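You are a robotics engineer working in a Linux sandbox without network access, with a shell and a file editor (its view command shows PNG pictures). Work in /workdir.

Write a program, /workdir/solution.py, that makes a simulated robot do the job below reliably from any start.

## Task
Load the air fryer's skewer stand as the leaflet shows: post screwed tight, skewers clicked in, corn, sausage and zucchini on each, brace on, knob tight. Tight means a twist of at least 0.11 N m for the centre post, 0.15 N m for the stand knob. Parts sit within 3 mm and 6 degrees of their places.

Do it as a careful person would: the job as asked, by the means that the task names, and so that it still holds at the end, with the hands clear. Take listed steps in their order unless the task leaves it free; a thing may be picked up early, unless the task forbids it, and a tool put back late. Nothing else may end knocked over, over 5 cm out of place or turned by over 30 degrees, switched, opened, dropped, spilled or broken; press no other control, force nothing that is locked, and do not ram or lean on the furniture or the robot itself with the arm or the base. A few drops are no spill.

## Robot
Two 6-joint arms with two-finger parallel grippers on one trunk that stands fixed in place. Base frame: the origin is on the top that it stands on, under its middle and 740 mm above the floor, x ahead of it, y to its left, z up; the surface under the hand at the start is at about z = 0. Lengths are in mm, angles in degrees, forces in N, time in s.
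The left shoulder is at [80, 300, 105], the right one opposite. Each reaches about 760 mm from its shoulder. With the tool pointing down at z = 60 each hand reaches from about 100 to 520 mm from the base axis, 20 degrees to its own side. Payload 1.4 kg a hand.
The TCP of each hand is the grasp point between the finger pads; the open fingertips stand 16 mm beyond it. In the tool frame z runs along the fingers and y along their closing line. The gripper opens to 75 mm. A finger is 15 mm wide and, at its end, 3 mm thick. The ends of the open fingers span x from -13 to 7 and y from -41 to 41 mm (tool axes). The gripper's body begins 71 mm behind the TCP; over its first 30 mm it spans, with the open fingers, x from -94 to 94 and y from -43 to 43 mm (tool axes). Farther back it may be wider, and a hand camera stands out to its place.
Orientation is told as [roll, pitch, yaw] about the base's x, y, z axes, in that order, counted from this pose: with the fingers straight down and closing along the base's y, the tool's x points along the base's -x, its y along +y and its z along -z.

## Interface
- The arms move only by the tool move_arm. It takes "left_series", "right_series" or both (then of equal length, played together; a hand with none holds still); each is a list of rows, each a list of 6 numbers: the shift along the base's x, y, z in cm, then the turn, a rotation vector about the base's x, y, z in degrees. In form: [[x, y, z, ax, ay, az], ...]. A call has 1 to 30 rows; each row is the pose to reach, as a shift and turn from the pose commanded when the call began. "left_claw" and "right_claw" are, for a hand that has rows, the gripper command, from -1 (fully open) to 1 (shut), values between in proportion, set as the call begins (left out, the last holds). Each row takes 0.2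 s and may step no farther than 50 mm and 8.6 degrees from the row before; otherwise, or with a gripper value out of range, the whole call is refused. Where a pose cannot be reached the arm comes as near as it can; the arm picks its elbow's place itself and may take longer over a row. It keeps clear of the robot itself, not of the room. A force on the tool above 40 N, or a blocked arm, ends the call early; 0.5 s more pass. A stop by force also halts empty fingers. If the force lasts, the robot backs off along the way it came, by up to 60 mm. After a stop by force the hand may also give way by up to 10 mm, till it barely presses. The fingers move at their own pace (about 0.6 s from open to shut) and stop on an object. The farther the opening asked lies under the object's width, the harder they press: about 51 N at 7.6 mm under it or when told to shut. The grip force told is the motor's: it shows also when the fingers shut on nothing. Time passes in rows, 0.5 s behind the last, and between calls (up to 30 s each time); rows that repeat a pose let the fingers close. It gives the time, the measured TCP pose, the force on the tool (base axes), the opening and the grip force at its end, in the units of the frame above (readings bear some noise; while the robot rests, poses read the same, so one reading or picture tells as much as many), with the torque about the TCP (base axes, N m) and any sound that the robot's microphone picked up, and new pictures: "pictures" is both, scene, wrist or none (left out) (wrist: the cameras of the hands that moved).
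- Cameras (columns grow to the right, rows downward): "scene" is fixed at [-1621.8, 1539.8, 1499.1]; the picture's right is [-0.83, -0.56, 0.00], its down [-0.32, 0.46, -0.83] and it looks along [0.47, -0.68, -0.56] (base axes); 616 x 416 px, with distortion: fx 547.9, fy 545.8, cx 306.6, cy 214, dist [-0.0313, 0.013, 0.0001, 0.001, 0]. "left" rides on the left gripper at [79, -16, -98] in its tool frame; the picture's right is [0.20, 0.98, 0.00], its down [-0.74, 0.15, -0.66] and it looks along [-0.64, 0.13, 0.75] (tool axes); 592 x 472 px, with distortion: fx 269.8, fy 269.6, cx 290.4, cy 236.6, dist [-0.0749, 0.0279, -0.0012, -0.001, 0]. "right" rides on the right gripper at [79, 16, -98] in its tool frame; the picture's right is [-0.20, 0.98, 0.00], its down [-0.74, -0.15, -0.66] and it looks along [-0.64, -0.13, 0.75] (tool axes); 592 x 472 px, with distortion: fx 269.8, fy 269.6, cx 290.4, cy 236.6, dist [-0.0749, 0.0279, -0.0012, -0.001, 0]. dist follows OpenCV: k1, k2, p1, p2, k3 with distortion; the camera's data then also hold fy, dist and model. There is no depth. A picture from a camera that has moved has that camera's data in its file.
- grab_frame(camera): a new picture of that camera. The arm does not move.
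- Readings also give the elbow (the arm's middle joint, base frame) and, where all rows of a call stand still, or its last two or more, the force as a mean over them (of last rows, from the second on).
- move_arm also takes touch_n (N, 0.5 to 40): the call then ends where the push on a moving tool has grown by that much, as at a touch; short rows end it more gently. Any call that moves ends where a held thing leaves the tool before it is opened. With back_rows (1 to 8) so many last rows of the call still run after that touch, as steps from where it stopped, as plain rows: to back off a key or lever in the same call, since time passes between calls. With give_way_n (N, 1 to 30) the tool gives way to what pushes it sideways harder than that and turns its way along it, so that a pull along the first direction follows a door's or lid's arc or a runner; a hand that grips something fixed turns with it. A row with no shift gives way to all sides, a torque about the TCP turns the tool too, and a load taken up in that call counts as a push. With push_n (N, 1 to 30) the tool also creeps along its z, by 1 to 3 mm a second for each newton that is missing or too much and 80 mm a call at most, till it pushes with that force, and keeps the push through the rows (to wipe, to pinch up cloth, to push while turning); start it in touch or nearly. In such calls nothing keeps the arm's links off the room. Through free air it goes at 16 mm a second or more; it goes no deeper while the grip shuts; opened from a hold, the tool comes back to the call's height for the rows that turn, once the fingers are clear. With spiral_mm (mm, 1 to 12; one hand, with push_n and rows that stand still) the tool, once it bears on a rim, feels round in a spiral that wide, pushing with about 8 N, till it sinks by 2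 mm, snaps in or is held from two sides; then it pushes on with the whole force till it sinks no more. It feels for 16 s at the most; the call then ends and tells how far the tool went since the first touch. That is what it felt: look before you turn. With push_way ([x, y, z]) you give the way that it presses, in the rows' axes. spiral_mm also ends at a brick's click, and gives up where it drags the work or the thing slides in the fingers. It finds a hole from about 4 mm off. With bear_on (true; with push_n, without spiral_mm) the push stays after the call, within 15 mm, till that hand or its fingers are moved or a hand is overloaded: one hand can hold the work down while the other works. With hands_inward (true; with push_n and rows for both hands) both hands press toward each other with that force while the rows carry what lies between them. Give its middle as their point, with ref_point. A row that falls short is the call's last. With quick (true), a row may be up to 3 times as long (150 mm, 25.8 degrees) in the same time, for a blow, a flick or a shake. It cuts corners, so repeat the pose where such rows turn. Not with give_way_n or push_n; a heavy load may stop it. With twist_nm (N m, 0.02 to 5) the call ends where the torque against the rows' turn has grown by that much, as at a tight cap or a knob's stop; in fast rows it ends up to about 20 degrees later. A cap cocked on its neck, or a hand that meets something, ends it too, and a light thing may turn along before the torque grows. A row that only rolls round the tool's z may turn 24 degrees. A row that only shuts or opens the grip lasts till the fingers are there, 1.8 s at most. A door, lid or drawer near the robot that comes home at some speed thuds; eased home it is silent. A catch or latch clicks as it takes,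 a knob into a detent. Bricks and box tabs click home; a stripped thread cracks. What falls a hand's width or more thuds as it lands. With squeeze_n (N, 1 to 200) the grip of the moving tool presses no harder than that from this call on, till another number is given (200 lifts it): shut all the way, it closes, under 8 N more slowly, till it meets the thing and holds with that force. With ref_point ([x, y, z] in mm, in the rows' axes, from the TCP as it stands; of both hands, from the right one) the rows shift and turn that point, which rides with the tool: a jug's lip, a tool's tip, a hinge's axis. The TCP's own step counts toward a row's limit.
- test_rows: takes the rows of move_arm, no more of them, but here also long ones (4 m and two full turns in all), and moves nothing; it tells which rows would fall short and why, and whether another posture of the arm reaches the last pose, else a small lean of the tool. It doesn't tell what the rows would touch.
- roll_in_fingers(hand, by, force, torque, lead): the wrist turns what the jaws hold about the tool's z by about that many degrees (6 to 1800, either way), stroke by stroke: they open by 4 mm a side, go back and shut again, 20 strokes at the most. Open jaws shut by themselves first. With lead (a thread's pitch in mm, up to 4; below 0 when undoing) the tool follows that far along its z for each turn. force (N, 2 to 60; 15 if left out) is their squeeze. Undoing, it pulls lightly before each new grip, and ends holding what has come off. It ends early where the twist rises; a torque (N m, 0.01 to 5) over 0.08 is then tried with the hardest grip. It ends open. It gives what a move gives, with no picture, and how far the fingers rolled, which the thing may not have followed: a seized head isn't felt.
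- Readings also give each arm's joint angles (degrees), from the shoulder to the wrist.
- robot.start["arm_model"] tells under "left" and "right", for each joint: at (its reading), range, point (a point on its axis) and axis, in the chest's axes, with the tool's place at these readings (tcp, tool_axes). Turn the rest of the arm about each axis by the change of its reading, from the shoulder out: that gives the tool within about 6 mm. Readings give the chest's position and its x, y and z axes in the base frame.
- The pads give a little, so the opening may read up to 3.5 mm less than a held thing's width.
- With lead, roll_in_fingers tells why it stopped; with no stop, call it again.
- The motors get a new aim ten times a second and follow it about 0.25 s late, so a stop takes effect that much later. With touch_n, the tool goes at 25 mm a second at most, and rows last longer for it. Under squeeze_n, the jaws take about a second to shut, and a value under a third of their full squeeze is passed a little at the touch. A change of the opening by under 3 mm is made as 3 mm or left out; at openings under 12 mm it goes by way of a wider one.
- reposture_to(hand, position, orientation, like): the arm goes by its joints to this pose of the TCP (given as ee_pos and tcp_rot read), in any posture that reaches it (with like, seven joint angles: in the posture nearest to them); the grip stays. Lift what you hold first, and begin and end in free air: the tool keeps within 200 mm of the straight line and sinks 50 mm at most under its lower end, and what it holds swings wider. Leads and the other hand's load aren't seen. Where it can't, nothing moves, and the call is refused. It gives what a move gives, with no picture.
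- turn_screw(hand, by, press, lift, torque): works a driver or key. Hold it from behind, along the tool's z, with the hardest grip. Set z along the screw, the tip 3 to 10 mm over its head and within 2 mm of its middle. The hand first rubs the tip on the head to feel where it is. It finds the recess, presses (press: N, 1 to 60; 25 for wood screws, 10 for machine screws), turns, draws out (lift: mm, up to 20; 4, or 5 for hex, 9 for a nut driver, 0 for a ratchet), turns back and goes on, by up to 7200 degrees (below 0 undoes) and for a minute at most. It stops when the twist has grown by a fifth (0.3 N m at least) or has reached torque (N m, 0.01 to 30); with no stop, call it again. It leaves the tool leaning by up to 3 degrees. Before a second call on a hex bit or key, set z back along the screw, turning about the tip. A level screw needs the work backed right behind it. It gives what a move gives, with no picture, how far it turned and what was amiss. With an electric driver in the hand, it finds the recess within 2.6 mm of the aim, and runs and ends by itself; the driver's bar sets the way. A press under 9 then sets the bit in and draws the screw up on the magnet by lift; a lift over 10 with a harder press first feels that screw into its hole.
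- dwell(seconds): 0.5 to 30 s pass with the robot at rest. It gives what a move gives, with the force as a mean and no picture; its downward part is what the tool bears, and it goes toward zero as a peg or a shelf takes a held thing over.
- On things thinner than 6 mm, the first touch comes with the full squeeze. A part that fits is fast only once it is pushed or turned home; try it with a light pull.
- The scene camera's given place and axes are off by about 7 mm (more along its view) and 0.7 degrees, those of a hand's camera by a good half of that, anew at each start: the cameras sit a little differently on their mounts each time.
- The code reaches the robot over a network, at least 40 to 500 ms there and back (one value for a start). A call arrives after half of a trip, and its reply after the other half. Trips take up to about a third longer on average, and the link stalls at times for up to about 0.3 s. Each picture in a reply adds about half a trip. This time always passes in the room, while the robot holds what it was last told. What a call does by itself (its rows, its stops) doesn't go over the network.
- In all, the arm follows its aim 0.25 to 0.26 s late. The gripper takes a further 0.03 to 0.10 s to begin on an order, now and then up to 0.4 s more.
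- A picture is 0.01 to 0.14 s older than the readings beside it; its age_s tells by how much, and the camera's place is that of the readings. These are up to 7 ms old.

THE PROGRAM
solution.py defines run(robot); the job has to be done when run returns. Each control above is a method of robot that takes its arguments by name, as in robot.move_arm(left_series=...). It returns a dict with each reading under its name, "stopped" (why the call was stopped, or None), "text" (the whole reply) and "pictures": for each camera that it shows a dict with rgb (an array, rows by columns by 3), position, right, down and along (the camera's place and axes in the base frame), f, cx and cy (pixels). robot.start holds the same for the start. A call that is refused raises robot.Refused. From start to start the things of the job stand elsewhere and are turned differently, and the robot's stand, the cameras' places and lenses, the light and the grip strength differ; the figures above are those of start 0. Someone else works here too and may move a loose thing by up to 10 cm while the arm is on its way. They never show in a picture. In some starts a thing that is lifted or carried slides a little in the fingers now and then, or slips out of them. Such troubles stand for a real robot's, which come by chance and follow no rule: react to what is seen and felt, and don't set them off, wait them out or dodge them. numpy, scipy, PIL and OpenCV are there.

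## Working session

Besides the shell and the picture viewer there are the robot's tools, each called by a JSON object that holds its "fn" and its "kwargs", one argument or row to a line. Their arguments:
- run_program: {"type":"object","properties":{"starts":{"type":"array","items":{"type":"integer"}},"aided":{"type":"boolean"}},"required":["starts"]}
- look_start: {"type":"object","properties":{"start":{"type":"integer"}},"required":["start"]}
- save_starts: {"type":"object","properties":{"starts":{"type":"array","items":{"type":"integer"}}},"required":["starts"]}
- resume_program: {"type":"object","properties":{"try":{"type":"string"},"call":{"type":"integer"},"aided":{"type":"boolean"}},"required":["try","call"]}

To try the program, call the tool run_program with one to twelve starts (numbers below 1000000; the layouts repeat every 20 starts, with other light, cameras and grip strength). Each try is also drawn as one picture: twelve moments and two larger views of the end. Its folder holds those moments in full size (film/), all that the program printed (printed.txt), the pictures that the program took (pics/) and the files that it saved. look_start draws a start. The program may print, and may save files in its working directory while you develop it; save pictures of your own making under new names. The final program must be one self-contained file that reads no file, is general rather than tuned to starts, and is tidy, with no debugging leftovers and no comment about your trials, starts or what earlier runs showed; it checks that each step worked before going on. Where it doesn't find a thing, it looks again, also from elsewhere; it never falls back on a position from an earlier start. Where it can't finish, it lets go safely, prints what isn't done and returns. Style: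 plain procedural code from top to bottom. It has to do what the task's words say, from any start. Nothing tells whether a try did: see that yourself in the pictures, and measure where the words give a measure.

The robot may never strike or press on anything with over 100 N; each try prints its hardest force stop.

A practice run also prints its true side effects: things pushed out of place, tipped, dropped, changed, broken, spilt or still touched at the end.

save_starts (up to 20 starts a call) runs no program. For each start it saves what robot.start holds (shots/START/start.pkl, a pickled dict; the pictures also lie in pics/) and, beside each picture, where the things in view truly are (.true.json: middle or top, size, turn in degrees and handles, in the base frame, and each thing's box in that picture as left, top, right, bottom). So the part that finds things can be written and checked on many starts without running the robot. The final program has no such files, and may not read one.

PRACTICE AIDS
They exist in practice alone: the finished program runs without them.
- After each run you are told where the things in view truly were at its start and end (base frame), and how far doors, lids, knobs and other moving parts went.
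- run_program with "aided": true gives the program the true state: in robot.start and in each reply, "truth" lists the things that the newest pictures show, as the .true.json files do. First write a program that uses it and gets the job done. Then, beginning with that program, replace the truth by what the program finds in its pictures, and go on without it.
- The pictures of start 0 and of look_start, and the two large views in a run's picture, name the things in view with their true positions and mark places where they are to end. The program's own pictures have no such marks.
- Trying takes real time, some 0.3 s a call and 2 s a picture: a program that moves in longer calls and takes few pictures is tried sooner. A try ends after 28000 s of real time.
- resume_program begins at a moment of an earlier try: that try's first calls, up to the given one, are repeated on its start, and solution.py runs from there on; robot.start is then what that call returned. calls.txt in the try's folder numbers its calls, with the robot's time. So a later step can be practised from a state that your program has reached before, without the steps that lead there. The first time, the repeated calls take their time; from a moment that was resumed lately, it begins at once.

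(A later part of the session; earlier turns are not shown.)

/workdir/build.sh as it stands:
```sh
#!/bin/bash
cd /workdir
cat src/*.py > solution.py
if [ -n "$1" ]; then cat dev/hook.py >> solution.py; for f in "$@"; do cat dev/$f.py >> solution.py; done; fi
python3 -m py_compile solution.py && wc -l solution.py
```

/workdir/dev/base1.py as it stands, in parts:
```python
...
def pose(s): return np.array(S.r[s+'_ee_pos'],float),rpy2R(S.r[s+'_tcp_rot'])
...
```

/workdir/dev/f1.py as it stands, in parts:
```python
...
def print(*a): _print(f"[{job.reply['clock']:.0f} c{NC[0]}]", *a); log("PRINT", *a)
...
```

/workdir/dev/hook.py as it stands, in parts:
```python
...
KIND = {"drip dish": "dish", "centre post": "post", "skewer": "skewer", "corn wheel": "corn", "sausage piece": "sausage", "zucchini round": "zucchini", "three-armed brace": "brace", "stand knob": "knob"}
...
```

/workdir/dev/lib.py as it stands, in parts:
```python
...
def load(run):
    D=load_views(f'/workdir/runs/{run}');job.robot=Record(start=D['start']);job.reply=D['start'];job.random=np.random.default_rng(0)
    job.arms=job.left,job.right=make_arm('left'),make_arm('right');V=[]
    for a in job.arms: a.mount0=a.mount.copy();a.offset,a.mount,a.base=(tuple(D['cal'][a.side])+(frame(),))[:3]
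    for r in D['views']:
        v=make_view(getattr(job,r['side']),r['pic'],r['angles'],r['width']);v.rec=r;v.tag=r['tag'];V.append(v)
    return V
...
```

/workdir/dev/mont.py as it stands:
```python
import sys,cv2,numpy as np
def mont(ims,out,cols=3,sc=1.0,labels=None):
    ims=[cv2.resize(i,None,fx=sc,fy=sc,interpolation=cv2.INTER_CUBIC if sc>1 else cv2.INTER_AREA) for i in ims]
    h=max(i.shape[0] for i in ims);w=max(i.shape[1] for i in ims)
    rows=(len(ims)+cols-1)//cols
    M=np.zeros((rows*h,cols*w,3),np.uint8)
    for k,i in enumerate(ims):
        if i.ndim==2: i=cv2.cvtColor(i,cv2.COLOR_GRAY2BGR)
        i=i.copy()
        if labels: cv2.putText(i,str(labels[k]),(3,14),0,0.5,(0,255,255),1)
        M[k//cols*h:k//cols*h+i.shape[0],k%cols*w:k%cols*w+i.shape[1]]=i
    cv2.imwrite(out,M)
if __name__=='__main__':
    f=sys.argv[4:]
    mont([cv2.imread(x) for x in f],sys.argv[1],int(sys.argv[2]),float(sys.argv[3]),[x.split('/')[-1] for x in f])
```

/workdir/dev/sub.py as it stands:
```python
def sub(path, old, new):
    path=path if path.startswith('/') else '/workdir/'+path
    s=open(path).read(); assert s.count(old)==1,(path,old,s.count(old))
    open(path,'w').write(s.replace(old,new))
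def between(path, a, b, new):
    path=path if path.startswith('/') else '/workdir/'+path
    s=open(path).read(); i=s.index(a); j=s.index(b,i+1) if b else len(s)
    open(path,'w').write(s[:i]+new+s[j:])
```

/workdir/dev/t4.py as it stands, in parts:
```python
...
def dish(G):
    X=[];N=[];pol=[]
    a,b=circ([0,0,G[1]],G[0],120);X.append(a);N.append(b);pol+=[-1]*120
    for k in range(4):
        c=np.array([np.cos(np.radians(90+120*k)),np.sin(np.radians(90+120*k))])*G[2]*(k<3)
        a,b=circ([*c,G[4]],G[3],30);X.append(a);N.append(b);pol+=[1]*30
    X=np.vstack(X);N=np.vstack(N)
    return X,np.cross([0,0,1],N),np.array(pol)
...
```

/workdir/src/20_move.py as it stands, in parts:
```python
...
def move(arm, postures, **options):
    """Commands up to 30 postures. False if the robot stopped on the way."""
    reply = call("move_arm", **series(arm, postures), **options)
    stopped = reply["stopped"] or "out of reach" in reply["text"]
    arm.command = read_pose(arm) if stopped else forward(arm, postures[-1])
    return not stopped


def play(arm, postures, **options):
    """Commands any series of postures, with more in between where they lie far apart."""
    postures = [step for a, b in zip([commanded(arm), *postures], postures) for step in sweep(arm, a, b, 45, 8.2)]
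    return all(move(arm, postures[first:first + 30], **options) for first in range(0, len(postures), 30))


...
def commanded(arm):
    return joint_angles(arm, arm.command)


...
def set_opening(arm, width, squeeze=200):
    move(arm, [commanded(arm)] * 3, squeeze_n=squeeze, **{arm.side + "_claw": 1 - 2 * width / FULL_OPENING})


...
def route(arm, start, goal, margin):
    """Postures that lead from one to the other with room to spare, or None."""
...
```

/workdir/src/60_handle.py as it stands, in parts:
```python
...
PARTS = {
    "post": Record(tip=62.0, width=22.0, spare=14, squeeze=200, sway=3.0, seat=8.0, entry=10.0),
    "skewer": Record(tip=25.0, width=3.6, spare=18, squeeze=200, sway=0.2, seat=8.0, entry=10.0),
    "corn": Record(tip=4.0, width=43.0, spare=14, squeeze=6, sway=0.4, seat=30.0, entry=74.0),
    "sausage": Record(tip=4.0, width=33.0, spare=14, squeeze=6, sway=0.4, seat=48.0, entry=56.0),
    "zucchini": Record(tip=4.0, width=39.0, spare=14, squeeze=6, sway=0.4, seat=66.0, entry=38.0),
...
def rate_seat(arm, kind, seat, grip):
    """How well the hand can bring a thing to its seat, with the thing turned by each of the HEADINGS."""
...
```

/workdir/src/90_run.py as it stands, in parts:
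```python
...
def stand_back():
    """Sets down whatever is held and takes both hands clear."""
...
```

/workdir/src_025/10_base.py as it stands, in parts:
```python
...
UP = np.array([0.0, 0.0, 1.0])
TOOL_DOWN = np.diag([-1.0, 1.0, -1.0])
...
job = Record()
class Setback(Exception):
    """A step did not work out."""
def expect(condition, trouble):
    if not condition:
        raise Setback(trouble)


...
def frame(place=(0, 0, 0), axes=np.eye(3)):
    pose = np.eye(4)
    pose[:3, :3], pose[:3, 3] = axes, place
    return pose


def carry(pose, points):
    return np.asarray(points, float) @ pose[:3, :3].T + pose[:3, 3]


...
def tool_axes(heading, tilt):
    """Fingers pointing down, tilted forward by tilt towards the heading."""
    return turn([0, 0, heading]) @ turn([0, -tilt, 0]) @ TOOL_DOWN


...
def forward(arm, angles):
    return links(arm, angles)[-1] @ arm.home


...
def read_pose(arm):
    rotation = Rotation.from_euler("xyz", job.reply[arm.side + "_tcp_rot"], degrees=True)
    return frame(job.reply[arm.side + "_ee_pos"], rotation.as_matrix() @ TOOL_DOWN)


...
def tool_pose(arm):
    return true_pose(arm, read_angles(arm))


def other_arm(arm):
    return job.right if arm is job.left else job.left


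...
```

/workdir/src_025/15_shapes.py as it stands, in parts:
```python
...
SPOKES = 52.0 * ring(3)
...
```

```bash
cd /workdir && cat > dev/r1.py <<'E'
import sys; sys.path.insert(0,'dev')
exec(open('dev/lib.py').read())
import pickle
def log(*a): pass
st,start,_=pickle.load(open(sys.argv[1],'rb')); vars(job).update(st); job.robot=Record(start=start)
print(job.left.limits.round(), job.dish.pose[:3,3])
kind=sys.argv[2]; seat=frame((SPOKES[int(sys.argv[3])] if kind=='skewer' else 0)+8*UP)
for arm in job.arms:
    o=other_arm(arm); P=forward(o,np.array([-35.0, -25, 95, 80, 90, 0])*[1,1,1,1,1,1])
    job.reply=dict(job.reply); job.reply[o.side+'_ee_pos']=P[:3,3]; job.reply[o.side+'_tcp_rot']=Rotation.from_matrix(P[:3,:3]@TOOL_DOWN.T).as_euler('xyz',degrees=True)
    for z in (45,60,75):
        row=''
        for tilt in (-75,-70,-65,-60,-55,-50,-45,45,50,55,60,65,70,75,80,90):
            ax=tool_axes(0,tilt); tool=frame(z*UP-ax@np.array([-3,0,12.]),ax)
            r=rate_seat(arm,kind,seat,inverse(tool)); row+=f" {tilt}:{(r>2).sum()}"
        print(arm.side,z,row)
E
python3 dev/r1.py runs/025_start119/ck_0291_mount_skewer.pkl skewer 2;python3 dev/r1.py runs/025_start119/ck_0219_mount_skewer.pkl skewer 0; python3 dev/r1.py runs/025_start119/ck_0123_mount_post.pkl post 0
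```

```text
[[-148.  173.]
 [ -88.  118.]
 [  20.  175.]
 [ -88.   88.]
 [   2.  178.]
 [-118.  118.]] [314.9  -13.51  -0.18]
left 45  -75:0 -70:0 -65:2 -60:3 -55:3 -50:3 -45:3 45:10 50:10 55:8 60:7 65:0 70:0 75:0 80:0 90:0
left 60  -75:1 -70:1 -65:2 -60:2 -55:3 -50:3 -45:3 45:11 50:11 55:10 60:9 65:7 70:0 75:0 80:0 90:0
left 75  -75:2 -70:2 -65:2 -60:2 -55:2 -50:3 -45:3 45:15 50:13 55:11 60:11 65:11 70:10 75:7 80:0 90:0
right 45  -75:0 -70:0 -65:1 -60:2 -55:4 -50:9 -45:10 45:18 50:17 55:11 60:9 65:0 70:0 75:0 80:0 90:0
right 60  -75:1 -70:1 -65:1 -60:5 -55:8 -50:8 -45:9 45:17 50:17 55:16 60:10 65:9 70:0 75:0 80:0 90:0
right 75  -75:1 -70:2 -65:4 -60:5 -55:8 -50:8 -45:8 45:17 50:16 55:16 60:15 65:11 70:9 75:0 80:0 90:0
[[-148.  173.]
 [ -88.  118.]
 [  20.  175.]
 [ -88.   88.]
 [   2.  178.]
 [-118.  118.]] [315.94 -11.82  -0.24]
left 45  -75:0 -70:0 -65:1 -60:2 -55:2 -50:3 -45:3 45:9 50:9 55:8 60:5 65:0 70:0 75:0 80:0 90:0
left 60  -75:1 -70:2 -65:2 -60:2 -55:2 -50:3 -45:3 45:9 50:9 55:9 60:8 65:4 70:0 75:0 80:0 90:0
left 75  -75:2 -70:2 -65:2 -60:2 -55:2 -50:2 -45:2 45:16 50:12 55:10 60:10 65:10 70:7 75:2 80:0 90:0
right 45  -75:0 -70:0 -65:2 -60:2 -55:2 -50:2 -45:3 45:8 50:8 55:4 60:1 65:0 70:0 75:0 80:0 90:0
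right 60  -75:2 -70:2 -65:2 -60:2 -55:2 -50:3 -45:3 45:9 50:9 55:8 60:3 65:1 70:0 75:0 80:0 90:0
right 75  -75:2 -70:2 -65:2 -60:2 -55:2 -50:3 -45:4 45:15 50:12 55:9 60:9 65:9 70:2 75:0 80:0 90:0
[[-148.  173.]
 [ -88.  118.]
 [  20.  175.]
 [ -88.   88.]
 [   2.  178.]
 [-118.  118.]] [316.72 -13.99   0.  ]
left 45  -75:0 -70:0 -65:4 -60:4 -55:5 -50:5 -45:8 45:18 50:17 55:16 60:14 65:0 70:0 75:0 80:0 90:0
left 60  -75:2 -70:3 -65:4 -60:4 -55:4 -50:5 -45:7 45:17 50:16 55:16 60:16 65:16 70:0 75:0 80:0 90:0
left 75  -75:2 -70:2 -65:4 -60:4 -55:4 -50:6 -45:6 45:16 50:16 55:16 60:16 65:15 70:15 75:10 80:0 90:0
right 45  -75:0 -70:0 -65:6 -60:6 -55:6 -50:8 -45:8 45:18 50:18 55:11 60:8 65:0 70:0 75:0 80:0 90:0
right 60  -75:3 -70:6 -65:6 -60:6 -55:6 -50:6 -45:8 45:16 50:16 55:16 60:11 65:9 70:0 75:0 80:0 90:0
right 75  -75:3 -70:6 -65:6 -60:6 -55:6 -50:6 -45:6 45:16 50:16 55:16 60:16 65:13 70:8 75:0 80:0 90:0
```

```bash
cd /workdir && cat > /tmp/e4.py <<'E'
exec(open('dev/sub.py').read())
sub('src/20_move.py','''    arm.command = read_pose(arm) if stopped else forward(arm, postures[-1])
''','''    arm.command = read_pose(arm) if stopped else forward(arm, postures[-1])
    expect("left the tool" not in reply["text"], "it slipped out of the fingers")
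''')
E
grep -q "left the tool" src/20_move.py || python3 /tmp/e4.py
cat > dev/f3.py <<'E'
DROP = dict(phase=None, seen=set())
DR = np.random.default_rng(int(time.time() * 1000) % 2 ** 31)
CHANCE = dict(post=0, skewer=0, corn=0.35, sausage=0.35, zucchini=0.35, brace=0.6, knob=0.6)
ATTEMPTS = 4
def drop(arm, phase):
    if DROP["phase"] == phase:
        DROP["phase"] = None
        log("DROP", arm.held.kind, phase, (tool_pose(arm) @ arm.grip)[:3, 3], "dish", job.dish.pose[:3, 3])
        set_opening(arm, PARTS[arm.held.kind].width + 10); set_opening(arm, 0, PARTS[arm.held.kind].squeeze)
        raise Setback(f"INJECTED drop at {phase}")
_carry_out, _lift, _travel, _aim, _note = carry_out, lift, travel, aim, note
def carry_out(kind, seat):
    DROP["phase"] = DR.choice(["lift", "carry", "carry", "hover", "hover", "aimed"]) if DR.random() < CHANCE[kind] else None
    DROP["kind"] = kind
    try: _carry_out(kind, seat)
    except Setback as e:
        print("GAVE UP", e); stand_back()
        if kind in ("brace", "post", "skewer"): raise
def lift(arm, seat):
    _lift(arm, seat); drop(arm, "lift")
def travel(arm, goal, margin=12, onward=()):
    if arm.held and DROP["phase"] == "carry" and goal is not None:
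        p = route(arm, commanded(arm), goal, margin)
        if p: play(arm, p[:max(1, int(len(p) * DR.uniform(0.2, 0.95)))]); drop(arm, "carry")
    return _travel(arm, goal, margin, onward)
def aim(arm, seat):
    drop(arm, "hover"); _aim(arm, seat); drop(arm, "aimed")
def note(name, views, things, *a):
    _note(name, views, things, *a)
    if name == "survey" and "kind" in DROP:
        T = {tuple(np.round(np.array(t["centre"]) / 4)): t for t in job.truth if KIND.get(t["name"]) == DROP["kind"]}
        for t in T.values(): log("  TRUE", DROP["kind"], carry(job.C, t["centre"]).round(), "dish frame", carry(inverse(job.dish.pose) @ job.C, t["centre"]).round(), "z", t["foot_top_z"], "tilt", t["tilt"])
E
./build.sh f3
```

```text
1939 solution.py
```

{"fn": "run_program", "kwargs": {
  "starts": [118,119,120,121,123,124,126,127],
  "aided": true
}}

```text
start 118: the program ran to its end; ended at 4102 s after 1625 calls; force stops 0; side effects: none; picture: runs/026_start118/film.png
truly, at the start (base frame, mm): drip dish middle [265.0, 69.0, 9.0], turned -90.0 degrees; corn wheel middle [208.0, -139.0, 19.0], turned -84.0 degrees; corn wheel middle [357.0, -335.0, 16.0], turned -79.0 degrees; sausage piece middle [286.0, -321.0, 19.0], turned -148.0 degrees; zucchini round middle [122.0, -84.0, 9.0], turned 177.0 degrees; zucchini round middle [360.0, -88.0, 17.0], turned -167.0 degrees; three-armed brace middle [214.0, 384.0, 15.0], turned 145.0 degrees; centre post middle [329.0, 215.0, 66.0], turned -88.0 degrees; skewer middle [324.0, 347.0, 61.0], turned -88.0 degrees; skewer middle [325.0, 303.0, 61.0], turned -88.0 degrees; skewer middle [327.0, 259.0, 61.0], turned -88.0 degrees; skewer board middle [276.0, 279.0, 12.0], turned -88.0 degrees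; vegetable board middle [275.0, -210.0, 5.0], turned -90.0 degrees; skewer stand leaflet middle [531.0, 69.0, 133.0], turned -84.0 degrees; basil plant middle [575.0, -561.0, 125.0], turned -90.0 degrees
truly, at the end (base frame, mm): drip dish middle [266.0, 70.0, 9.0], turned -90.0 degrees; corn wheel middle [240.0, 116.0, 39.0], turned -16.0 degrees; corn wheel middle [318.0, 68.0, 39.0], turned 153.0 degrees; corn wheel middle [241.0, 25.0, 39.0], turned -6.0 degrees; sausage piece middle [241.0, 116.0, 57.0], turned 91.0 degrees; sausage piece middle [318.0, 68.0, 57.0], turned -107.0 degrees; zucchini round middle [319.0, 70.0, 75.0], turned 147.0 degrees; zucchini round middle [241.0, 115.0, 75.0], turned -8.0 degrees; zucchini round middle [240.0, 25.0, 57.0], turned -150.0 degrees; three-armed brace middle [259.0, 80.0, 96.0], turned 29.0 degrees; centre post middle [266.0, 70.0, 61.0], turned -59.0 degrees; skewer middle [240.0, 25.0, 56.0], turned 139.0 degrees; skewer middle [240.0, 115.0, 56.0], turned 21.0 degrees; stand knob middle [266.0, 70.0, 111.0], turned 147.0 degrees; skewer board middle [276.0, 280.0, 12.0], turned -88.0 degrees; vegetable board middle [275.0, -210.0, 5.0], turned -90.0 degrees
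corn: INJECTED drop at hover
corn: INJECTED drop at carry
sausage: no hand can get to the sausage
sausage: no hand can get to the sausage
sausage: no hand can get to the sausage
sausage: no hand can get to the sausage
sausage: no hand can get to the sausage
sausage: no hand can get to the sausage
GAVE UP the sausage could not be mounted
zucchini: INJECTED drop at lift
zucchini: INJECTED drop at lift
zucchini: the zucchini is not home
brace: INJECTED drop at hover
The skewer stand is loaded.

start 119: the program ran to its end; ended at 3060 s after 1321 calls; force stops 0; side effects: none; picture: runs/026_start119/film.png
truly, at the start (base frame, mm): drip dish middle [311.0, -16.0, 9.0], turned -87.0 degrees; corn wheel middle [323.0, -259.0, 19.0], turned -132.0 degrees; corn wheel middle [445.0, -327.0, 16.0], turned 138.0 degrees; sausage piece middle [327.0, -188.0, 19.0], turned 53.0 degrees; sausage piece middle [424.0, -246.0, 19.0], turned -21.0 degrees; zucchini round middle [387.0, -433.0, 9.0], turned 112.0 degrees; zucchini round middle [394.0, -189.0, 19.0], turned 172.0 degrees; three-armed brace middle [356.0, 382.0, 6.0], turned -92.0 degrees; centre post middle [370.0, 159.0, 66.0], turned -90.0 degrees; skewer middle [370.0, 291.0, 61.0], turned -90.0 degrees; skewer middle [370.0, 247.0, 61.0], turned -90.0 degrees; skewer middle [370.0, 203.0, 61.0], turned -90.0 degrees; stand knob middle [285.0, 163.0, 19.0], turned 90.0 degrees; vegetable board middle [325.0, -260.0, 5.0], turned -90.0 degrees; skewer board middle [320.0, 225.0, 12.0], turned -90.0 degrees; skewer stand leaflet middle [565.0, 25.0, 133.0], turned -93.0 degrees
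truly, at the end (base frame, mm): drip dish middle [311.0, -17.0, 9.0], turned -88.0 degrees; corn wheel middle [284.0, 28.0, 39.0], turned -11.0 degrees; corn wheel middle [362.0, -14.0, 39.0], turned -132.0 degrees; corn wheel middle [287.0, -62.0, 39.0], turned 132.0 degrees; sausage piece middle [363.0, -13.0, 57.0], turned 64.0 degrees; sausage piece middle [287.0, -62.0, 57.0], turned 104.0 degrees; sausage piece middle [283.0, 27.0, 57.0], turned -36.0 degrees; zucchini round middle [363.0, -15.0, 75.0], turned -30.0 degrees; zucchini round middle [283.0, 28.0, 75.0], turned -171.0 degrees; zucchini round middle [287.0, -62.0, 75.0], turned -153.0 degrees; three-armed brace middle [304.0, -28.0, 96.0], turned 153.0 degrees; centre post middle [311.0, -17.0, 61.0], turned -56.0 degrees; skewer middle [363.0, -14.0, 56.0], turned -175.0 degrees; skewer middle [287.0, -63.0, 56.0], turned 141.0 degrees; skewer middle [283.0, 27.0, 56.0], turned 41.0 degrees; stand knob middle [311.0, -17.0, 111.0], turned 137.0 degrees
corn: the corn is not home
corn: the corn is not home
sausage: INJECTED drop at carry
zucchini: INJECTED drop at hover
zucchini: the zucchini is not where it was
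zucchini: INJECTED drop at carry
brace: INJECTED drop at lift
The skewer stand is loaded.

start 120: the program ran to its end; ended at 3477 s after 1609 calls; force stops 0; side effects: none; picture: runs/026_start120/film.png
truly, at the start (base frame, mm): drip dish middle [273.0, 49.0, 9.0], turned -93.0 degrees; corn wheel middle [208.0, -139.0, 19.0], turned -84.0 degrees; corn wheel middle [288.0, -381.0, 9.0], turned -127.0 degrees; corn wheel middle [390.0, -266.0, 18.0], turned -87.0 degrees; sausage piece middle [335.0, -192.0, 19.0], turned 80.0 degrees; zucchini round middle [271.0, -248.0, 19.0], turned -86.0 degrees; zucchini round middle [374.0, -98.0, 19.0], turned 116.0 degrees; three-armed brace middle [243.0, 305.0, 16.0], turned -90.0 degrees; centre post middle [320.0, 209.0, 66.0], turned -90.0 degrees; skewer middle [320.0, 341.0, 61.0], turned -90.0 degrees; skewer middle [320.0, 297.0, 61.0], turned -90.0 degrees; skewer middle [320.0, 253.0, 61.0], turned -90.0 degrees; stand knob middle [235.0, 213.0, 19.0], turned 90.0 degrees; skewer board middle [270.0, 275.0, 12.0], turned -90.0 degrees; vegetable board middle [275.0, -210.0, 5.0], turned -90.0 degrees; skewer stand leaflet middle [527.0, 29.0, 133.0], turned -90.0 degrees
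truly, at the end (base frame, mm): drip dish middle [275.0, 49.0, 9.0], turned -93.0 degrees; corn wheel middle [220.0, 42.0, 15.0], turned -178.0 degrees; corn wheel middle [328.0, 46.0, 39.0], turned -101.0 degrees; corn wheel middle [251.0, 96.0, 39.0], turned -30.0 degrees; sausage piece middle [247.0, 6.0, 39.0], turned 151.0 degrees; sausage piece middle [252.0, 96.0, 57.0], turned 90.0 degrees; sausage piece middle [327.0, 47.0, 57.0], turned 109.0 degrees; zucchini round middle [260.0, 65.0, 25.0], turned -148.0 degrees; zucchini round middle [326.0, 47.0, 75.0], turned -103.0 degrees; zucchini round middle [252.0, 95.0, 75.0], turned -89.0 degrees; three-armed brace middle [288.0, 49.0, 96.0], turned -94.0 degrees; centre post middle [275.0, 49.0, 61.0], turned -44.0 degrees; skewer middle [326.0, 46.0, 56.0], turned -122.0 degrees; skewer middle [251.0, 95.0, 56.0], turned -64.0 degrees; skewer middle [246.0, 6.0, 56.0], turned 146.0 degrees; stand knob middle [275.0, 49.0, 111.0], turned 118.0 degrees
corn: INJECTED drop at carry
corn: no hand can get to the corn
corn: no hand can get to the corn
corn: the hand does not get down beside the corn
corn: no hand can get to the corn
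GAVE UP the corn could not be mounted
sausage: INJECTED drop at aimed
zucchini: the zucchini is not where it was
zucchini: INJECTED drop at carry
zucchini: no zucchini is to be seen
zucchini: no hand can get to the zucchini
zucchini: no hand can get to the zucchini
zucchini: no hand can get to the zucchini
GAVE UP the zucchini could not be mounted
The skewer stand is loaded.

start 121: the program ran to its end; ended at 4521 s after 2049 calls; force stops 0; side effects: none; picture: runs/026_start121/film.png
truly, at the start (base frame, mm): drip dish middle [269.0, 0.0, 9.0], turned -91.0 degrees; corn wheel middle [268.0, -431.0, 9.0], turned -130.0 degrees; corn wheel middle [307.0, -328.0, 19.0], turned 81.0 degrees; sausage piece middle [396.0, -286.0, 15.0], turned 83.0 degrees; zucchini round middle [336.0, -414.0, 9.0], turned -11.0 degrees; zucchini round middle [355.0, -140.0, 18.0], turned -2.0 degrees; three-armed brace middle [246.0, 372.0, 9.0], turned 87.0 degrees; centre post middle [320.0, 159.0, 66.0], turned -90.0 degrees; skewer middle [320.0, 291.0, 61.0], turned -90.0 degrees; skewer middle [320.0, 247.0, 61.0], turned -90.0 degrees; skewer middle [320.0, 203.0, 61.0], turned -90.0 degrees; stand knob middle [370.0, 127.0, 15.0], turned -96.0 degrees; vegetable board middle [275.0, -260.0, 5.0], turned -90.0 degrees; skewer board middle [270.0, 225.0, 12.0], turned -90.0 degrees; skewer stand leaflet middle [530.0, 26.0, 133.0], turned -85.0 degrees; basil plant middle [575.0, -611.0, 125.0], turned -90.0 degrees
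truly, at the end (base frame, mm): drip dish middle [267.0, 0.0, 9.0], turned -93.0 degrees; corn wheel middle [244.0, 47.0, 39.0], turned 64.0 degrees; corn wheel middle [318.0, -2.0, 39.0], turned -93.0 degrees; corn wheel middle [281.0, 30.0, 15.0], turned -79.0 degrees; sausage piece middle [320.0, -2.0, 57.0], turned -32.0 degrees; sausage piece middle [342.0, -80.0, 16.0], turned 39.0 degrees; sausage piece middle [396.0, -286.0, 15.0], turned 83.0 degrees; zucchini round middle [244.0, 46.0, 57.0], turned 18.0 degrees; zucchini round middle [319.0, -2.0, 75.0], turned 94.0 degrees; zucchini round middle [284.0, -58.0, 15.0], turned -96.0 degrees; three-armed brace middle [262.0, 12.0, 96.0], turned 27.0 degrees; centre post middle [267.0, 0.0, 61.0], turned -61.0 degrees; skewer middle [319.0, -3.0, 56.0], turned -121.0 degrees; skewer middle [239.0, -44.0, 56.0], turned 136.0 degrees; skewer middle [243.0, 46.0, 56.0], turned 45.0 degrees; stand knob middle [215.0, -10.0, 20.0], turned -73.0 degrees
corn: INJECTED drop at hover
corn: no hand can get to the corn
corn: no hand can get to the corn
corn: no hand can get to the corn
corn: no hand can get to the corn
GAVE UP the corn could not be mounted
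sausage: INJECTED drop at carry
sausage: the sausage is not where it was
sausage: the sausage is not where it was
sausage: the sausage is not where it was
sausage: the sausage is not where it was
GAVE UP the sausage could not be mounted
sausage: the sausage is not where it was
sausage: the sausage is not where it was
sausage: the sausage is not where it was
sausage: the sausage is not where it was
GAVE UP the sausage could not be mounted
zucchini: the zucchini is not home
zucchini: INJECTED drop at carry
zucchini: the right arm cannot reach that far
zucchini: it slipped out of the fingers
zucchini: it slipped out of the fingers
GAVE UP the zucchini could not be mounted
brace: it slipped out of the fingers
knob: INJECTED drop at hover
knob: the knob is not where it was
knob: the knob is not where it was
knob: the knob is not where it was
GAVE UP the knob could not be mounted
The skewer stand is loaded.

start 123: the program ran to its end; ended at 3986 s after 1525 calls; force stops 0; side effects: none; picture: runs/026_start123/film.png
truly, at the start (base frame, mm): drip dish middle [302.0, 19.0, 9.0], turned -92.0 degrees; corn wheel middle [162.0, -75.0, 9.0], turned 138.0 degrees; corn wheel middle [330.0, -217.0, 19.0], turned 35.0 degrees; corn wheel middle [249.0, -376.0, 9.0], turned -47.0 degrees; sausage piece middle [272.0, -298.0, 19.0], turned -31.0 degrees; sausage piece middle [327.0, -138.0, 19.0], turned 53.0 degrees; sausage piece middle [395.0, -277.0, 19.0], turned -177.0 degrees; zucchini round middle [385.0, -382.0, 9.0], turned 147.0 degrees; zucchini round middle [394.0, -139.0, 19.0], turned 172.0 degrees; three-armed brace middle [293.0, 305.0, 16.0], turned -90.0 degrees; centre post middle [370.0, 209.0, 66.0], turned -90.0 degrees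; skewer middle [370.0, 341.0, 61.0], turned -90.0 degrees; skewer middle [370.0, 297.0, 61.0], turned -90.0 degrees; skewer middle [370.0, 253.0, 61.0], turned -90.0 degrees; stand knob middle [424.0, 206.0, 15.0], turned 35.0 degrees; skewer board middle [320.0, 275.0, 12.0], turned -90.0 degrees
truly, at the end (base frame, mm): drip dish middle [302.0, 10.0, 9.0], turned -102.0 degrees; corn wheel middle [245.0, 30.0, 27.0], turned 124.0 degrees; corn wheel middle [353.0, 0.0, 39.0], turned 14.0 degrees; corn wheel middle [286.0, 60.0, 39.0], turned 53.0 degrees; sausage piece middle [266.0, -28.0, 39.0], turned -20.0 degrees; sausage piece middle [287.0, 60.0, 57.0], turned 64.0 degrees; sausage piece middle [353.0, -2.0, 57.0], turned -145.0 degrees; zucchini round middle [354.0, -1.0, 75.0], turned -72.0 degrees; zucchini round middle [286.0, 60.0, 75.0], turned -126.0 degrees; zucchini round middle [267.0, -29.0, 57.0], turned -180.0 degrees; three-armed brace middle [314.0, 6.0, 96.0], turned -104.0 degrees; centre post middle [302.0, 10.0, 61.0], turned -71.0 degrees; skewer middle [353.0, -1.0, 56.0], turned -140.0 degrees; skewer middle [267.0, -29.0, 56.0], turned 127.0 degrees; skewer middle [286.0, 59.0, 56.0], turned 9.0 degrees; stand knob middle [302.0, 10.0, 111.0], turned -10.0 degrees
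corn: INJECTED drop at hover
corn: INJECTED drop at carry
corn: no hand can get to the corn
corn: no hand can get to the corn
corn: no hand can get to the corn
corn: no hand can get to the corn
GAVE UP the corn could not be mounted
sausage: INJECTED drop at aimed
sausage: the sausage is not home
zucchini: INJECTED drop at carry
zucchini: the zucchini is not home
brace: INJECTED drop at hover
knob: INJECTED drop at aimed
The skewer stand is loaded.

start 124: the program ran to its end; ended at 976 s after 429 calls; force stops 0; side effects: none; picture: runs/026_start124/film.png
truly, at the start (base frame, mm): drip dish middle [323.0, 1.0, 9.0], turned -89.0 degrees; corn wheel middle [182.0, -127.0, 9.0], turned -27.0 degrees; corn wheel middle [294.0, -402.0, 9.0], turned -135.0 degrees; corn wheel middle [436.0, -385.0, 15.0], turned 150.0 degrees; sausage piece middle [327.0, -188.0, 19.0], turned 53.0 degrees; sausage piece middle [400.0, -311.0, 19.0], turned 24.0 degrees; zucchini round middle [255.0, -261.0, 19.0], turned -70.0 degrees; zucchini round middle [327.0, -331.0, 19.0], turned 113.0 degrees; zucchini round middle [409.0, -176.0, 19.0], turned -171.0 degrees; three-armed brace middle [272.0, 281.0, 16.0], turned -173.0 degrees; centre post middle [370.0, 159.0, 66.0], turned -90.0 degrees; skewer middle [370.0, 291.0, 61.0], turned -90.0 degrees; skewer middle [370.0, 247.0, 61.0], turned -90.0 degrees; skewer middle [370.0, 203.0, 61.0], turned -90.0 degrees; vegetable board middle [325.0, -260.0, 5.0], turned -90.0 degrees; skewer board middle [320.0, 225.0, 12.0], turned -90.0 degrees
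truly, at the end (base frame, mm): drip dish middle [323.0, 4.0, 9.0], turned -91.0 degrees; corn wheel middle [182.0, -127.0, 9.0], turned -27.0 degrees; corn wheel middle [294.0, -402.0, 9.0], turned -135.0 degrees; corn wheel middle [436.0, -385.0, 15.0], turned 150.0 degrees; sausage piece middle [220.0, -406.0, 9.0], turned -31.0 degrees; sausage piece middle [400.0, -311.0, 19.0], turned 24.0 degrees; zucchini round middle [255.0, -261.0, 19.0], turned -70.0 degrees; zucchini round middle [327.0, -331.0, 19.0], turned 113.0 degrees; three-armed brace middle [272.0, 288.0, 16.0], turned -172.0 degrees; centre post middle [323.0, 4.0, 61.0], turned -52.0 degrees; skewer middle [375.0, 3.0, 56.0], turned -169.0 degrees; skewer middle [370.0, 255.0, 61.0], turned -90.0 degrees; skewer middle [389.0, 213.0, 24.0], turned 52.0 degrees; stand knob middle [286.0, 171.0, 19.0], turned 90.0 degrees; vegetable board middle [325.0, -260.0, 5.0], turned -90.0 degrees; skewer board middle [320.0, 233.0, 12.0], turned -90.0 degrees
skewer: the skewer is not seen in the fingers
skewer: the skewer did not click in
skewer: the skewer did not click in
skewer: the skewer is not seen in the fingers
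GAVE UP the skewer could not be mounted
Stopped: the skewer could not be mounted. Not mounted: skewer, skewer, corn, corn, corn, sausage, sausage, sausage, zucchini, zucchini, zucchini, brace, knob.

start 126: the program ran to its end; ended at 2763 s after 1120 calls; force stops 0; side effects: none; picture: runs/026_start126/film.png
truly, at the start (base frame, mm): drip dish middle [248.0, -114.0, 9.0], turned -90.0 degrees; corn wheel middle [208.0, -289.0, 19.0], turned -84.0 degrees; corn wheel middle [319.0, -411.0, 19.0], turned -89.0 degrees; corn wheel middle [364.0, -496.0, 14.0], turned 126.0 degrees; sausage piece middle [161.0, -487.0, 9.0], turned 44.0 degrees; sausage piece middle [395.0, -381.0, 15.0], turned 27.0 degrees; zucchini round middle [344.0, -289.0, 19.0], turned 172.0 degrees; three-armed brace middle [243.0, 155.0, 16.0], turned -90.0 degrees; centre post middle [320.0, 59.0, 66.0], turned -90.0 degrees; stand knob middle [235.0, 63.0, 19.0], turned 90.0 degrees; vegetable board middle [275.0, -360.0, 5.0], turned -90.0 degrees; skewer board middle [270.0, 125.0, 12.0], turned -90.0 degrees; skewer stand leaflet middle [530.0, -101.0, 133.0], turned -89.0 degrees
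truly, at the end (base frame, mm): drip dish middle [248.0, -114.0, 9.0], turned -91.0 degrees; corn wheel middle [221.0, -158.0, 39.0], turned 15.0 degrees; corn wheel middle [224.0, -67.0, 39.0], turned 8.0 degrees; corn wheel middle [300.0, -114.0, 39.0], turned -115.0 degrees; sausage piece middle [224.0, -68.0, 57.0], turned -48.0 degrees; sausage piece middle [300.0, -115.0, 57.0], turned 11.0 degrees; sausage piece middle [221.0, -158.0, 57.0], turned 111.0 degrees; zucchini round middle [223.0, -69.0, 75.0], turned -12.0 degrees; zucchini round middle [221.0, -158.0, 75.0], turned 147.0 degrees; zucchini round middle [301.0, -115.0, 75.0], turned -160.0 degrees; three-armed brace middle [261.0, -113.0, 96.0], turned -90.0 degrees; centre post middle [248.0, -114.0, 61.0], turned -62.0 degrees; skewer middle [300.0, -115.0, 56.0], turned -129.0 degrees; skewer middle [223.0, -68.0, 56.0], turned -82.0 degrees; skewer middle [221.0, -158.0, 56.0], turned -102.0 degrees; stand knob middle [248.0, -114.0, 111.0], turned 114.0 degrees
sausage: INJECTED drop at lift
zucchini: INJECTED drop at aimed
zucchini: INJECTED drop at lift
brace: INJECTED drop at hover
The skewer stand is loaded.

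start 127: the program ran to its end; ended at 3358 s after 1552 calls; force stops 0; side effects: none; picture: runs/026_start127/film.png
truly, at the start (base frame, mm): drip dish middle [324.0, -15.0, 9.0], turned -98.0 degrees; corn wheel middle [258.0, -189.0, 19.0], turned -84.0 degrees; corn wheel middle [329.0, -338.0, 19.0], turned -31.0 degrees; corn wheel middle [320.0, -414.0, 9.0], turned 160.0 degrees; sausage piece middle [327.0, -188.0, 19.0], turned 53.0 degrees; sausage piece middle [403.0, -251.0, 19.0], turned -43.0 degrees; zucchini round middle [255.0, -261.0, 19.0], turned -70.0 degrees; zucchini round middle [434.0, -411.0, 9.0], turned -44.0 degrees; zucchini round middle [408.0, -182.0, 19.0], turned -23.0 degrees; three-armed brace middle [271.0, 294.0, 16.0], turned 31.0 degrees; centre post middle [370.0, 159.0, 66.0], turned -90.0 degrees; skewer middle [370.0, 291.0, 61.0], turned -90.0 degrees; skewer middle [370.0, 247.0, 61.0], turned -90.0 degrees; skewer middle [370.0, 203.0, 61.0], turned -90.0 degrees; stand knob middle [285.0, 163.0, 19.0], turned 90.0 degrees; vegetable board middle [325.0, -260.0, 5.0], turned -90.0 degrees
truly, at the end (base frame, mm): drip dish middle [324.0, -16.0, 9.0], turned -98.0 degrees; corn wheel middle [292.0, -58.0, 39.0], turned -82.0 degrees; corn wheel middle [375.0, -22.0, 39.0], turned 41.0 degrees; corn wheel middle [304.0, 33.0, 39.0], turned -30.0 degrees; sausage piece middle [304.0, 33.0, 57.0], turned -71.0 degrees; sausage piece middle [331.0, -81.0, 22.0], turned -147.0 degrees; sausage piece middle [376.0, -22.0, 57.0], turned -39.0 degrees; zucchini round middle [376.0, -24.0, 75.0], turned -36.0 degrees; zucchini round middle [305.0, 32.0, 75.0], turned 73.0 degrees; zucchini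 round middle [291.0, -56.0, 57.0], turned 1.0 degrees; three-armed brace middle [337.0, -17.0, 96.0], turned -96.0 degrees; centre post middle [324.0, -16.0, 61.0], turned -55.0 degrees; skewer middle [375.0, -23.0, 56.0], turned 164.0 degrees; skewer middle [292.0, -57.0, 56.0], turned 134.0 degrees; skewer middle [304.0, 32.0, 56.0], turned 13.0 degrees; stand knob middle [324.0, -16.0, 111.0], turned -86.0 degrees
corn: INJECTED drop at lift
corn: INJECTED drop at hover
sausage: INJECTED drop at carry
sausage: no sausage is to be seen
sausage: no hand can get to the sausage
sausage: no hand can get to the sausage
sausage: the sausage is not where it was
GAVE UP the sausage could not be mounted
zucchini: INJECTED drop at aimed
zucchini: INJECTED drop at hover
knob: INJECTED drop at lift
knob: it slipped out of the fingers
The skewer stand is loaded.
```

```bash
cd /workdir; dev/L 026_start124 245 430 210 | grep -v -E "offset|slid" | head -80
```

```text
[552 c250] hold skewer 0.34 0.34 [ 0. 0. -0. -0. 0. 0.]
[552 c250] held skewer 0.68 0.34 [370.94 0.63 36.08] lean 0.5 h -79.5 | true [371. 0. 84.] z 36.0 tilt 0 yaw -168.0
[564 c255] hold skewer 0.3 0.3 [-0. -0. 0. 0. -0. 0.]
[564 c255] held skewer 0.68 0.3 [371.24 -3.88 23.97] lean 0.1 h -80.1 | true [371. -5. 72.] z 24.0 tilt 0 yaw -168.0
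[586 c261] enter [ 0.09 -0.09 2.13 0.28 0.15 0.2 ] F [-1.2, 1.6, -0.5] w 2.7 g 55.9
[592 c264] push 6 [-0.48 -0.61 0.08 -0.15 0.28 -0.03] F [-0.5, 1.1, 5.1] w 2.7 g 55.7
[594 c265] push 11 [-1.06 -0.26 -0.79 -0.01 0.15 -0.03] F [-1.6, -0.1, 9.9] w 2.7 g 55.4
[596 c266] !! move_arm None {'heard': 'snap'} []
[596 c266] push 16 [-1.09 -0.1 -2.39 0.06 0.22 -0.02] F [0.2, -0.6, 15.8] w 2.7 g 56.1
[603 c270] inspect skewer 0.77 0.42 0.09 [371.7 -1.52 7.94] lean 0.3 h -0.0 | true [372. -3. 56.] z 8.0 tilt 0 yaw -168.0
[611 c273] plan left skewer 13.5 tilt 0 of 238
[611 c274] seen skewer 0.7 0.49 [370.51 200.33 13.07] lean 0.0 h -0.0 | true [371. 198. 61.] z 13.0 tilt 0 yaw -90.0
[619 c278] gripped F [-0.5, -0.7, -0.6] w 2.7 g 55.8
[632 c286] hold skewer 0.09 0.08 [ 6.23 -3.84 10.91 0. -0. -0.4 ]
[632 c286] held skewer 0.34 0.09 [294.49 41.01 43.44] lean 1.8 h 120.1 | true [298. 58. 48.] z 6.0 tilt 48 yaw 19.0
[644 c291] hold skewer 0.25 0.17 [ 5.3 -4.68 -17.06 -0.01 0. 0.01]
[644 c291] held skewer 0.41 0.25 [290.74 28.28 28.64] lean 2.2 h 119.5 | true [295. 49. 39.] z 8.0 tilt 66 yaw 3.0
[656 c296] hold skewer 0.26 0.26 [-3.25 4.98 2.58 0.01 -0.01 0.49]
[656 c296] held skewer 0.34 0.26 [291.96 30.21 36.77] lean 3.0 h 120.0 | true [296. 49. 39.] z 8.0 tilt 67 yaw 2.0
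[668 c301] hold skewer -0.02 0.01 [-0.91 -1.46 -0.37 -0. -0. -0.32]
[668 c301] held skewer 0.2 -0.02 [290.3 72.57 8.8 ] lean 5.8 h 120.2 | true [294. 90. 20.] z 4.0 tilt 86 yaw -15.0
[710 c319] hold skewer 0.25 0.18 [ 4.12 0.58 -2.85 -0.04 -0.02 0.58]
[710 c319] held skewer 0.49 0.25 [293.86 53.42 33.13] lean 1.3 h 88.3 | true [312. 72. 46.] z 27.0 tilt 83 yaw -44.0
[722 c324] hold skewer 0.23 0.24 [ 0.77 1.72 -11.73 -0.01 -0.02 -1.08]
[722 c324] held skewer 0.41 0.23 [294.05 43.47 24.12] lean 0.3 h 88.4 | true [311. 64. 34.] z 15.0 tilt 81 yaw -43.0
[730 c328] hold skewer 0.25 0.25 [-1.3 -0.14 1.92 -0. -0.01 0.11]
[730 c328] held skewer 0.38 0.25 [295.89 47.76 23.86] lean 0.1 h 88.4 | true [312. 67. 34.] z 14.0 tilt 82 yaw -43.0
[752 c334] enter [-0.07 0.35 5.96 -0.43 0.43 -0.09] F [-0.5, 0.7, 4.3] w 2.6 g 55.7
[760 c337] push 6 [ 1.38 0.51 3.23 -0.26 -0.44 -0.11] F [-4.1, 2.0, 2.0] w 2.6 g 55.4
[761 c338] push 11 [ 0.98 0.03 -1.03 -0.23 -0.8 -0.32] F [0.7, -1.0, 9.1] w 2.6 g 56.3
[763 c339] push 16 [ 1.2 -0.01 -1.66 -0.53 -0.42 -0.41] F [-2.5, 1.3, 14.3] w 2.6 g 56.0
[764 c340] push 20 [ 1.24 0.12 -2.07 -0.47 -0.49 -0.41] F [-2.0, 1.2, 18.5] w 2.6 g 55.5
[766 c341] push 24 [ 1.17 0.07 -2.68 -0.55 -0.55 -0.41] F [-0.5, 0.7, 22.3] w 2.6 g 56.1
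[768 c342] push 28 [ 3.27 1.66 -6.27 -0.12 -1.11 -0.43] F [-1.5, 0.1, 25.4] w 2.6 g 55.7
[769 c343] push 32 [ 3.51 2.42 -8.28 -0.2 -1.17 -0.53] F [-1.0, 1.2, 30.4] w 2.6 g 56.5
[814 c362] hold skewer 0.26 0.27 [ 3.21 -4.07 -0.23 -7.11 -6.43 0.75]
[814 c362] held skewer 0.35 0.26 [298.7 49.16 36.52] lean 2.8 h 87.9 | true [313. 67. 54.] z 38.0 tilt 94 yaw -54.0
[823 c366] hold skewer 0.28 0.29 [ -6.02 11.73 -13.13 8.03 5.85 -0.73]
[823 c366] held skewer 0.41 0.28 [301.24 47.87 27.37] lean 6.5 h 88.2 | true [309. 62. 39.] z 26.0 tilt 91 yaw -51.0
[834 c371] hold skewer 0.23 0.25 [ -9.05 8.8 -17.69 4.86 4.13 -0.26]
[834 c371] held skewer 0.39 0.23 [295.16 49.63 30.19] lean 0.7 h 88.4 | true [304. 63. 33.] z 15.0 tilt 84 yaw -45.0
[846 c376] hold skewer 0.27 0.3 [-10.54 11.79 -8.46 7.18 5.39 -0.77]
[846 c376] held skewer 0.35 0.27 [300.82 49.28 21.12] lean 4.0 h 88.5 | true [305. 59. 28.] z 11.0 tilt 84 yaw -45.0
[858 c381] hold skewer 0.3 0.32 [-0.31 4.96 -1.35 3.95 2.69 -0.11]
[858 c381] held skewer 0.3 0.3 [291.25 46.05 22.62] lean 8.9 h 88.5 | true [299. 56. 28.] z 8.0 tilt 81 yaw -42.0
[883 c388] enter [-1.59 -3.14 6. -0.34 0.62 0.56] F [3.2, -2.7, 3.8] w 2.8 g 55.7
[891 c391] push 6 [-0.87 -3.18 4.93 -0.68 0.57 0.24] F [-3.0, 1.1, 6.8] w 2.8 g 55.6
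[892 c392] push 11 [-0.58 -3.62 4.17 -1.13 0.33 0.29] F [-0.9, 1.6, 12.6] w 2.8 g 56.0
[894 c393] push 16 [-0.15 -3.64 3.33 -0.91 0.05 0.32] F [-2.1, 0.1, 18.7] w 2.8 g 56.0
[896 c394] push 20 [-0.06 -3.73 2.85 -1.05 0.06 0.47] F [-2.1, 0.8, 22.4] w 2.8 g 56.5
[897 c395] push 24 [-0.04 -3.62 2.11 -0.82 -0.22 0.3 ] F [-2.7, 1.3, 25.6] w 2.8 g 55.7
[899 c396] push 28 [ 1.14 -2.36 -0.56 -0.41 -0.59 0.25] F [-1.0, 1.1, 29.2] w 2.8 g 55.7
[900 c397] push 32 [ 1.92 -1.56 -2.96 -0.51 -0.78 0.32] F [-1.7, 2.1, 32.6] w 2.8 g 56.0
[934 c414] hold skewer 0.24 0.25 [ 2.41 2.5 -2.52 0.97 -0.3 -0.44]
[934 c414] held skewer 0.3 0.24 [302.91 53.28 24.26] lean 4.0 h 58.4 | true [316. 60. 40.] z 25.0 tilt 92 yaw -83.0
```

```bash
cd /workdir && dev/L 026_start119 0 99999 190 | grep -B4 -A3 "PRINT corn" | head -40; for s in 118 120 121 123 127; do echo == $s; grep -E "DROP|TRUE" runs/026_start$s/log.txt | sed -E 's/  +/ /g' | awk '/DROP/ {print; n=0; seen=""; next} {split($0,a,"dish frame"); if (a[2]!="" && n<3) {if (seen=="") seen=$2; if ($2==seen) {print "     ",a[2]; n++}}}' | cut -c1-130; done
```

```text
== 118
[910 c339] DROP corn hover [316.52 64.68 126.61] dish [265.97 66.06 0.3 ]
       [ -58. -208. 18.] z [10.0, 28.0] tilt 0
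       [52. -1. 39.] z [30.0, 48.0] tilt 0
       [ 91. -404. 15.] z [-1.0, 33.0] tilt 20
[1214 c455] DROP corn carry [ 359.04 -148.29 83.33] dish [264.82 67.22 -0.35]
       [-26. 46. 42.] z [30.0, 48.0] tilt 0
       [52. -1. 42.] z [30.0, 48.0] tilt 0
       [ 92. -212. 23.] z [10.0, 28.0] tilt 0
[2776 c1123] DROP zucchini lift [ 249.02 -236.78 41.43] dish [265.87 64.52 1.55]
       [52. 1. 77.] z [66.0, 84.0] tilt 0
       [ -14. -300. 23.] z [10.0, 28.0] tilt 0
       [ 94. -156. 20.] z [-1.0, 34.0] tilt 25
[3089 c1244] DROP zucchini lift [ 358.34 -100.36 42.18] dish [266.45 65.7 0.56]
       [52. 2. 77.] z [66.0, 84.0] tilt 0
       [-25. 47. 77.] z [66.0, 84.0] tilt 0
       [ 94. -155. 20.] z [-1.0, 33.0] tilt 23
[3574 c1439] DROP brace hover [266.39 67.41 133.36] dish [266. 66.37 0.45]
       [-8. 12. 95.] z [90.0, 102.0] tilt 0
== 120
[884 c390] DROP corn carry [270.98 69.98 127.31] dish [288.86 43.36 -0.05]
       [-54. -10. 15.] z [6.0, 24.0] tilt 180
       [53. -1. 39.] z [30.0, 48.0] tilt 0
       [ 132. -308. 19.] z [0.0, 35.0] tilt 26
[1851 c833] DROP sausage aimed [266.21 91.62 110.35] dish [288.29 44.46 1.66]
       [-107. -407. 11.] z [0.0, 18.0] tilt 0
       [-24. 46. 57.] z [48.0, 66.0] tilt 0
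       [53. 1. 57.] z [48.0, 66.0] tilt 0
[2353 c1088] DROP zucchini carry [273.1 75.41 129.12] dish [288.46 43.82 0.5 ]
       [-19. 25. 94.] z [70.0, 119.0] tilt 42
       [52. -0. 75.] z [66.0, 84.0] tilt 0
       [ 107. -141. 20.] z [10.0, 28.0] tilt 0
== 121
[937 c402] DROP corn hover [253.35 48.17 122.66] dish [277.25 3. 0.54]
       [ -59. -190. 20.] z [10.0, 28.0] tilt 0
       [51. 1. 40.] z [30.0, 48.0] tilt 0
       [12. 31. 16.] z [6.0, 24.0] tilt 180
[1719 c754] DROP sausage carry [332.62 -63.52 108.18] dish [275.56 2.94 -1.08]
       [ 57. -66. 27.] z [16.0, 34.0] tilt 0
       [ 131. -284. 18.] z [-1.0, 31.0] tilt 24
       [ -88. -342. 21.] z [10.0, 28.0] tilt 0
[3386 c1521] DROP zucchini carry [266.18 -51.32 114.74] dish [275.07 3.06 -1.15]
       [-26. 45. 58.] z [48.0, 66.0] tilt 0
       [52. 1. 76.] z [66.0, 84.0] tilt 0
       [ 23. -74. 24.] z [3.0, 44.0] tilt 151
[4022 c1810] DROP knob hover [272.6 3.74 128.19] dish [272.41 2.39 0.42]
       [-51. -13. 20.] z [0.0, 41.0] tilt 89
== 123
[929 c350] DROP corn hover [343.9 -0.15 126.46] dish [292.56 9.89 -0.04]
       [-122. -109. 10.] z [0.0, 18.0] tilt 0
       [52. 2. 40.] z [30.0, 48.0] tilt 0
       [ 20. -388. 12.] z [0.0, 18.0] tilt 0
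[1135 c434] DROP corn carry [253.85 41.86 117.28] dish [293.05 10.3 -0.62]
       [-60. 8. 27.] z [-3.0, 57.0] tilt 90
       [52. 2. 39.] z [30.0, 48.0] tilt 0
       [ 20. -388. 9.] z [0.0, 18.0] tilt 0
[2067 c797] DROP sausage aimed [344.7 -0.41 110.21] dish [293.21 8.31 1.35]
       [ 28. -307. 20.] z [10.0, 28.0] tilt 0
       [ 52. -140. 20.] z [10.0, 28.0] tilt 0
       [53. 0. 57.] z [48.0, 66.0] tilt 0
[2835 c1093] DROP zucchini carry [287.98 -49.68 103.83] dish [293.25 10.35 0.78]
       [53. 1. 75.] z [66.0, 84.0] tilt 0
       [-25. 46. 75.] z [66.0, 84.0] tilt 0
       [ 6. -63. 15.] z [6.0, 24.0] tilt 0
[3337 c1291] DROP brace hover [292.72 12.69 133.12] dish [293.29 11.43 0.23]
       [13. -0. 96.] z [90.0, 102.0] tilt 0
[3573 c1394] DROP knob aimed [290.63 11.21 120.35] dish [290.98 10.76 1.96]
== 127
[917 c402] DROP corn lift [ 326.99 -419.18 32.2 ] dish [328.55 -14.75 0.69]
       [ -41. -180. 19.] z [10.0, 28.0] tilt 0
       [51. 1. 39.] z [30.0, 48.0] tilt 0
       [ 49. -395. 9.] z [0.0, 18.0] tilt 0
[1186 c527] DROP corn hover [297.29 -56.46 124.82] dish [327.72 -13.37 -0.07]
       [-25. -46. 39.] z [30.0, 48.0] tilt 0
       [51. 1. 39.] z [30.0, 48.0] tilt 0
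       [-27. 46. 39.] z [30.0, 48.0] tilt 0
[1437 c647] DROP sausage carry [333.32 -15.66 146.2 ] dish [329.66 -15.47 0.55]
       [ -42. -385. 13.] z [-2.0, 30.0] tilt 19
       [ 16. -63. 22.] z [-1.0, 45.0] tilt 90
       [53. 1. 57.] z [48.0, 66.0] tilt 0
[2214 c1026] DROP zucchini aimed [380.42 -19.63 110.6 ] dish [328.9 -13.87 0.61]
       [52. -1. 75.] z [66.0, 84.0] tilt 0
       [ 164. -376. 9.] z [0.0, 18.0] tilt 0
       [ 106. -153. 19.] z [10.0, 28.0] tilt 0
[2473 c1148] DROP zucchini hover [297.82 -57.67 120.68] dish [327.91 -14.35 0.7 ]
       [52. -0. 75.] z [66.0, 84.0] tilt 0
       [-26. 45. 74.] z [66.0, 84.0] tilt 0
       [-27. -44. 56.] z [48.0, 66.0] tilt 0
[2706 c1263] DROP knob lift [287.54 164.11 42.48] dish [327.45 -13.8 2.15]
       [-63. 173. 16.] z [10.0, 28.0] tilt 0
```

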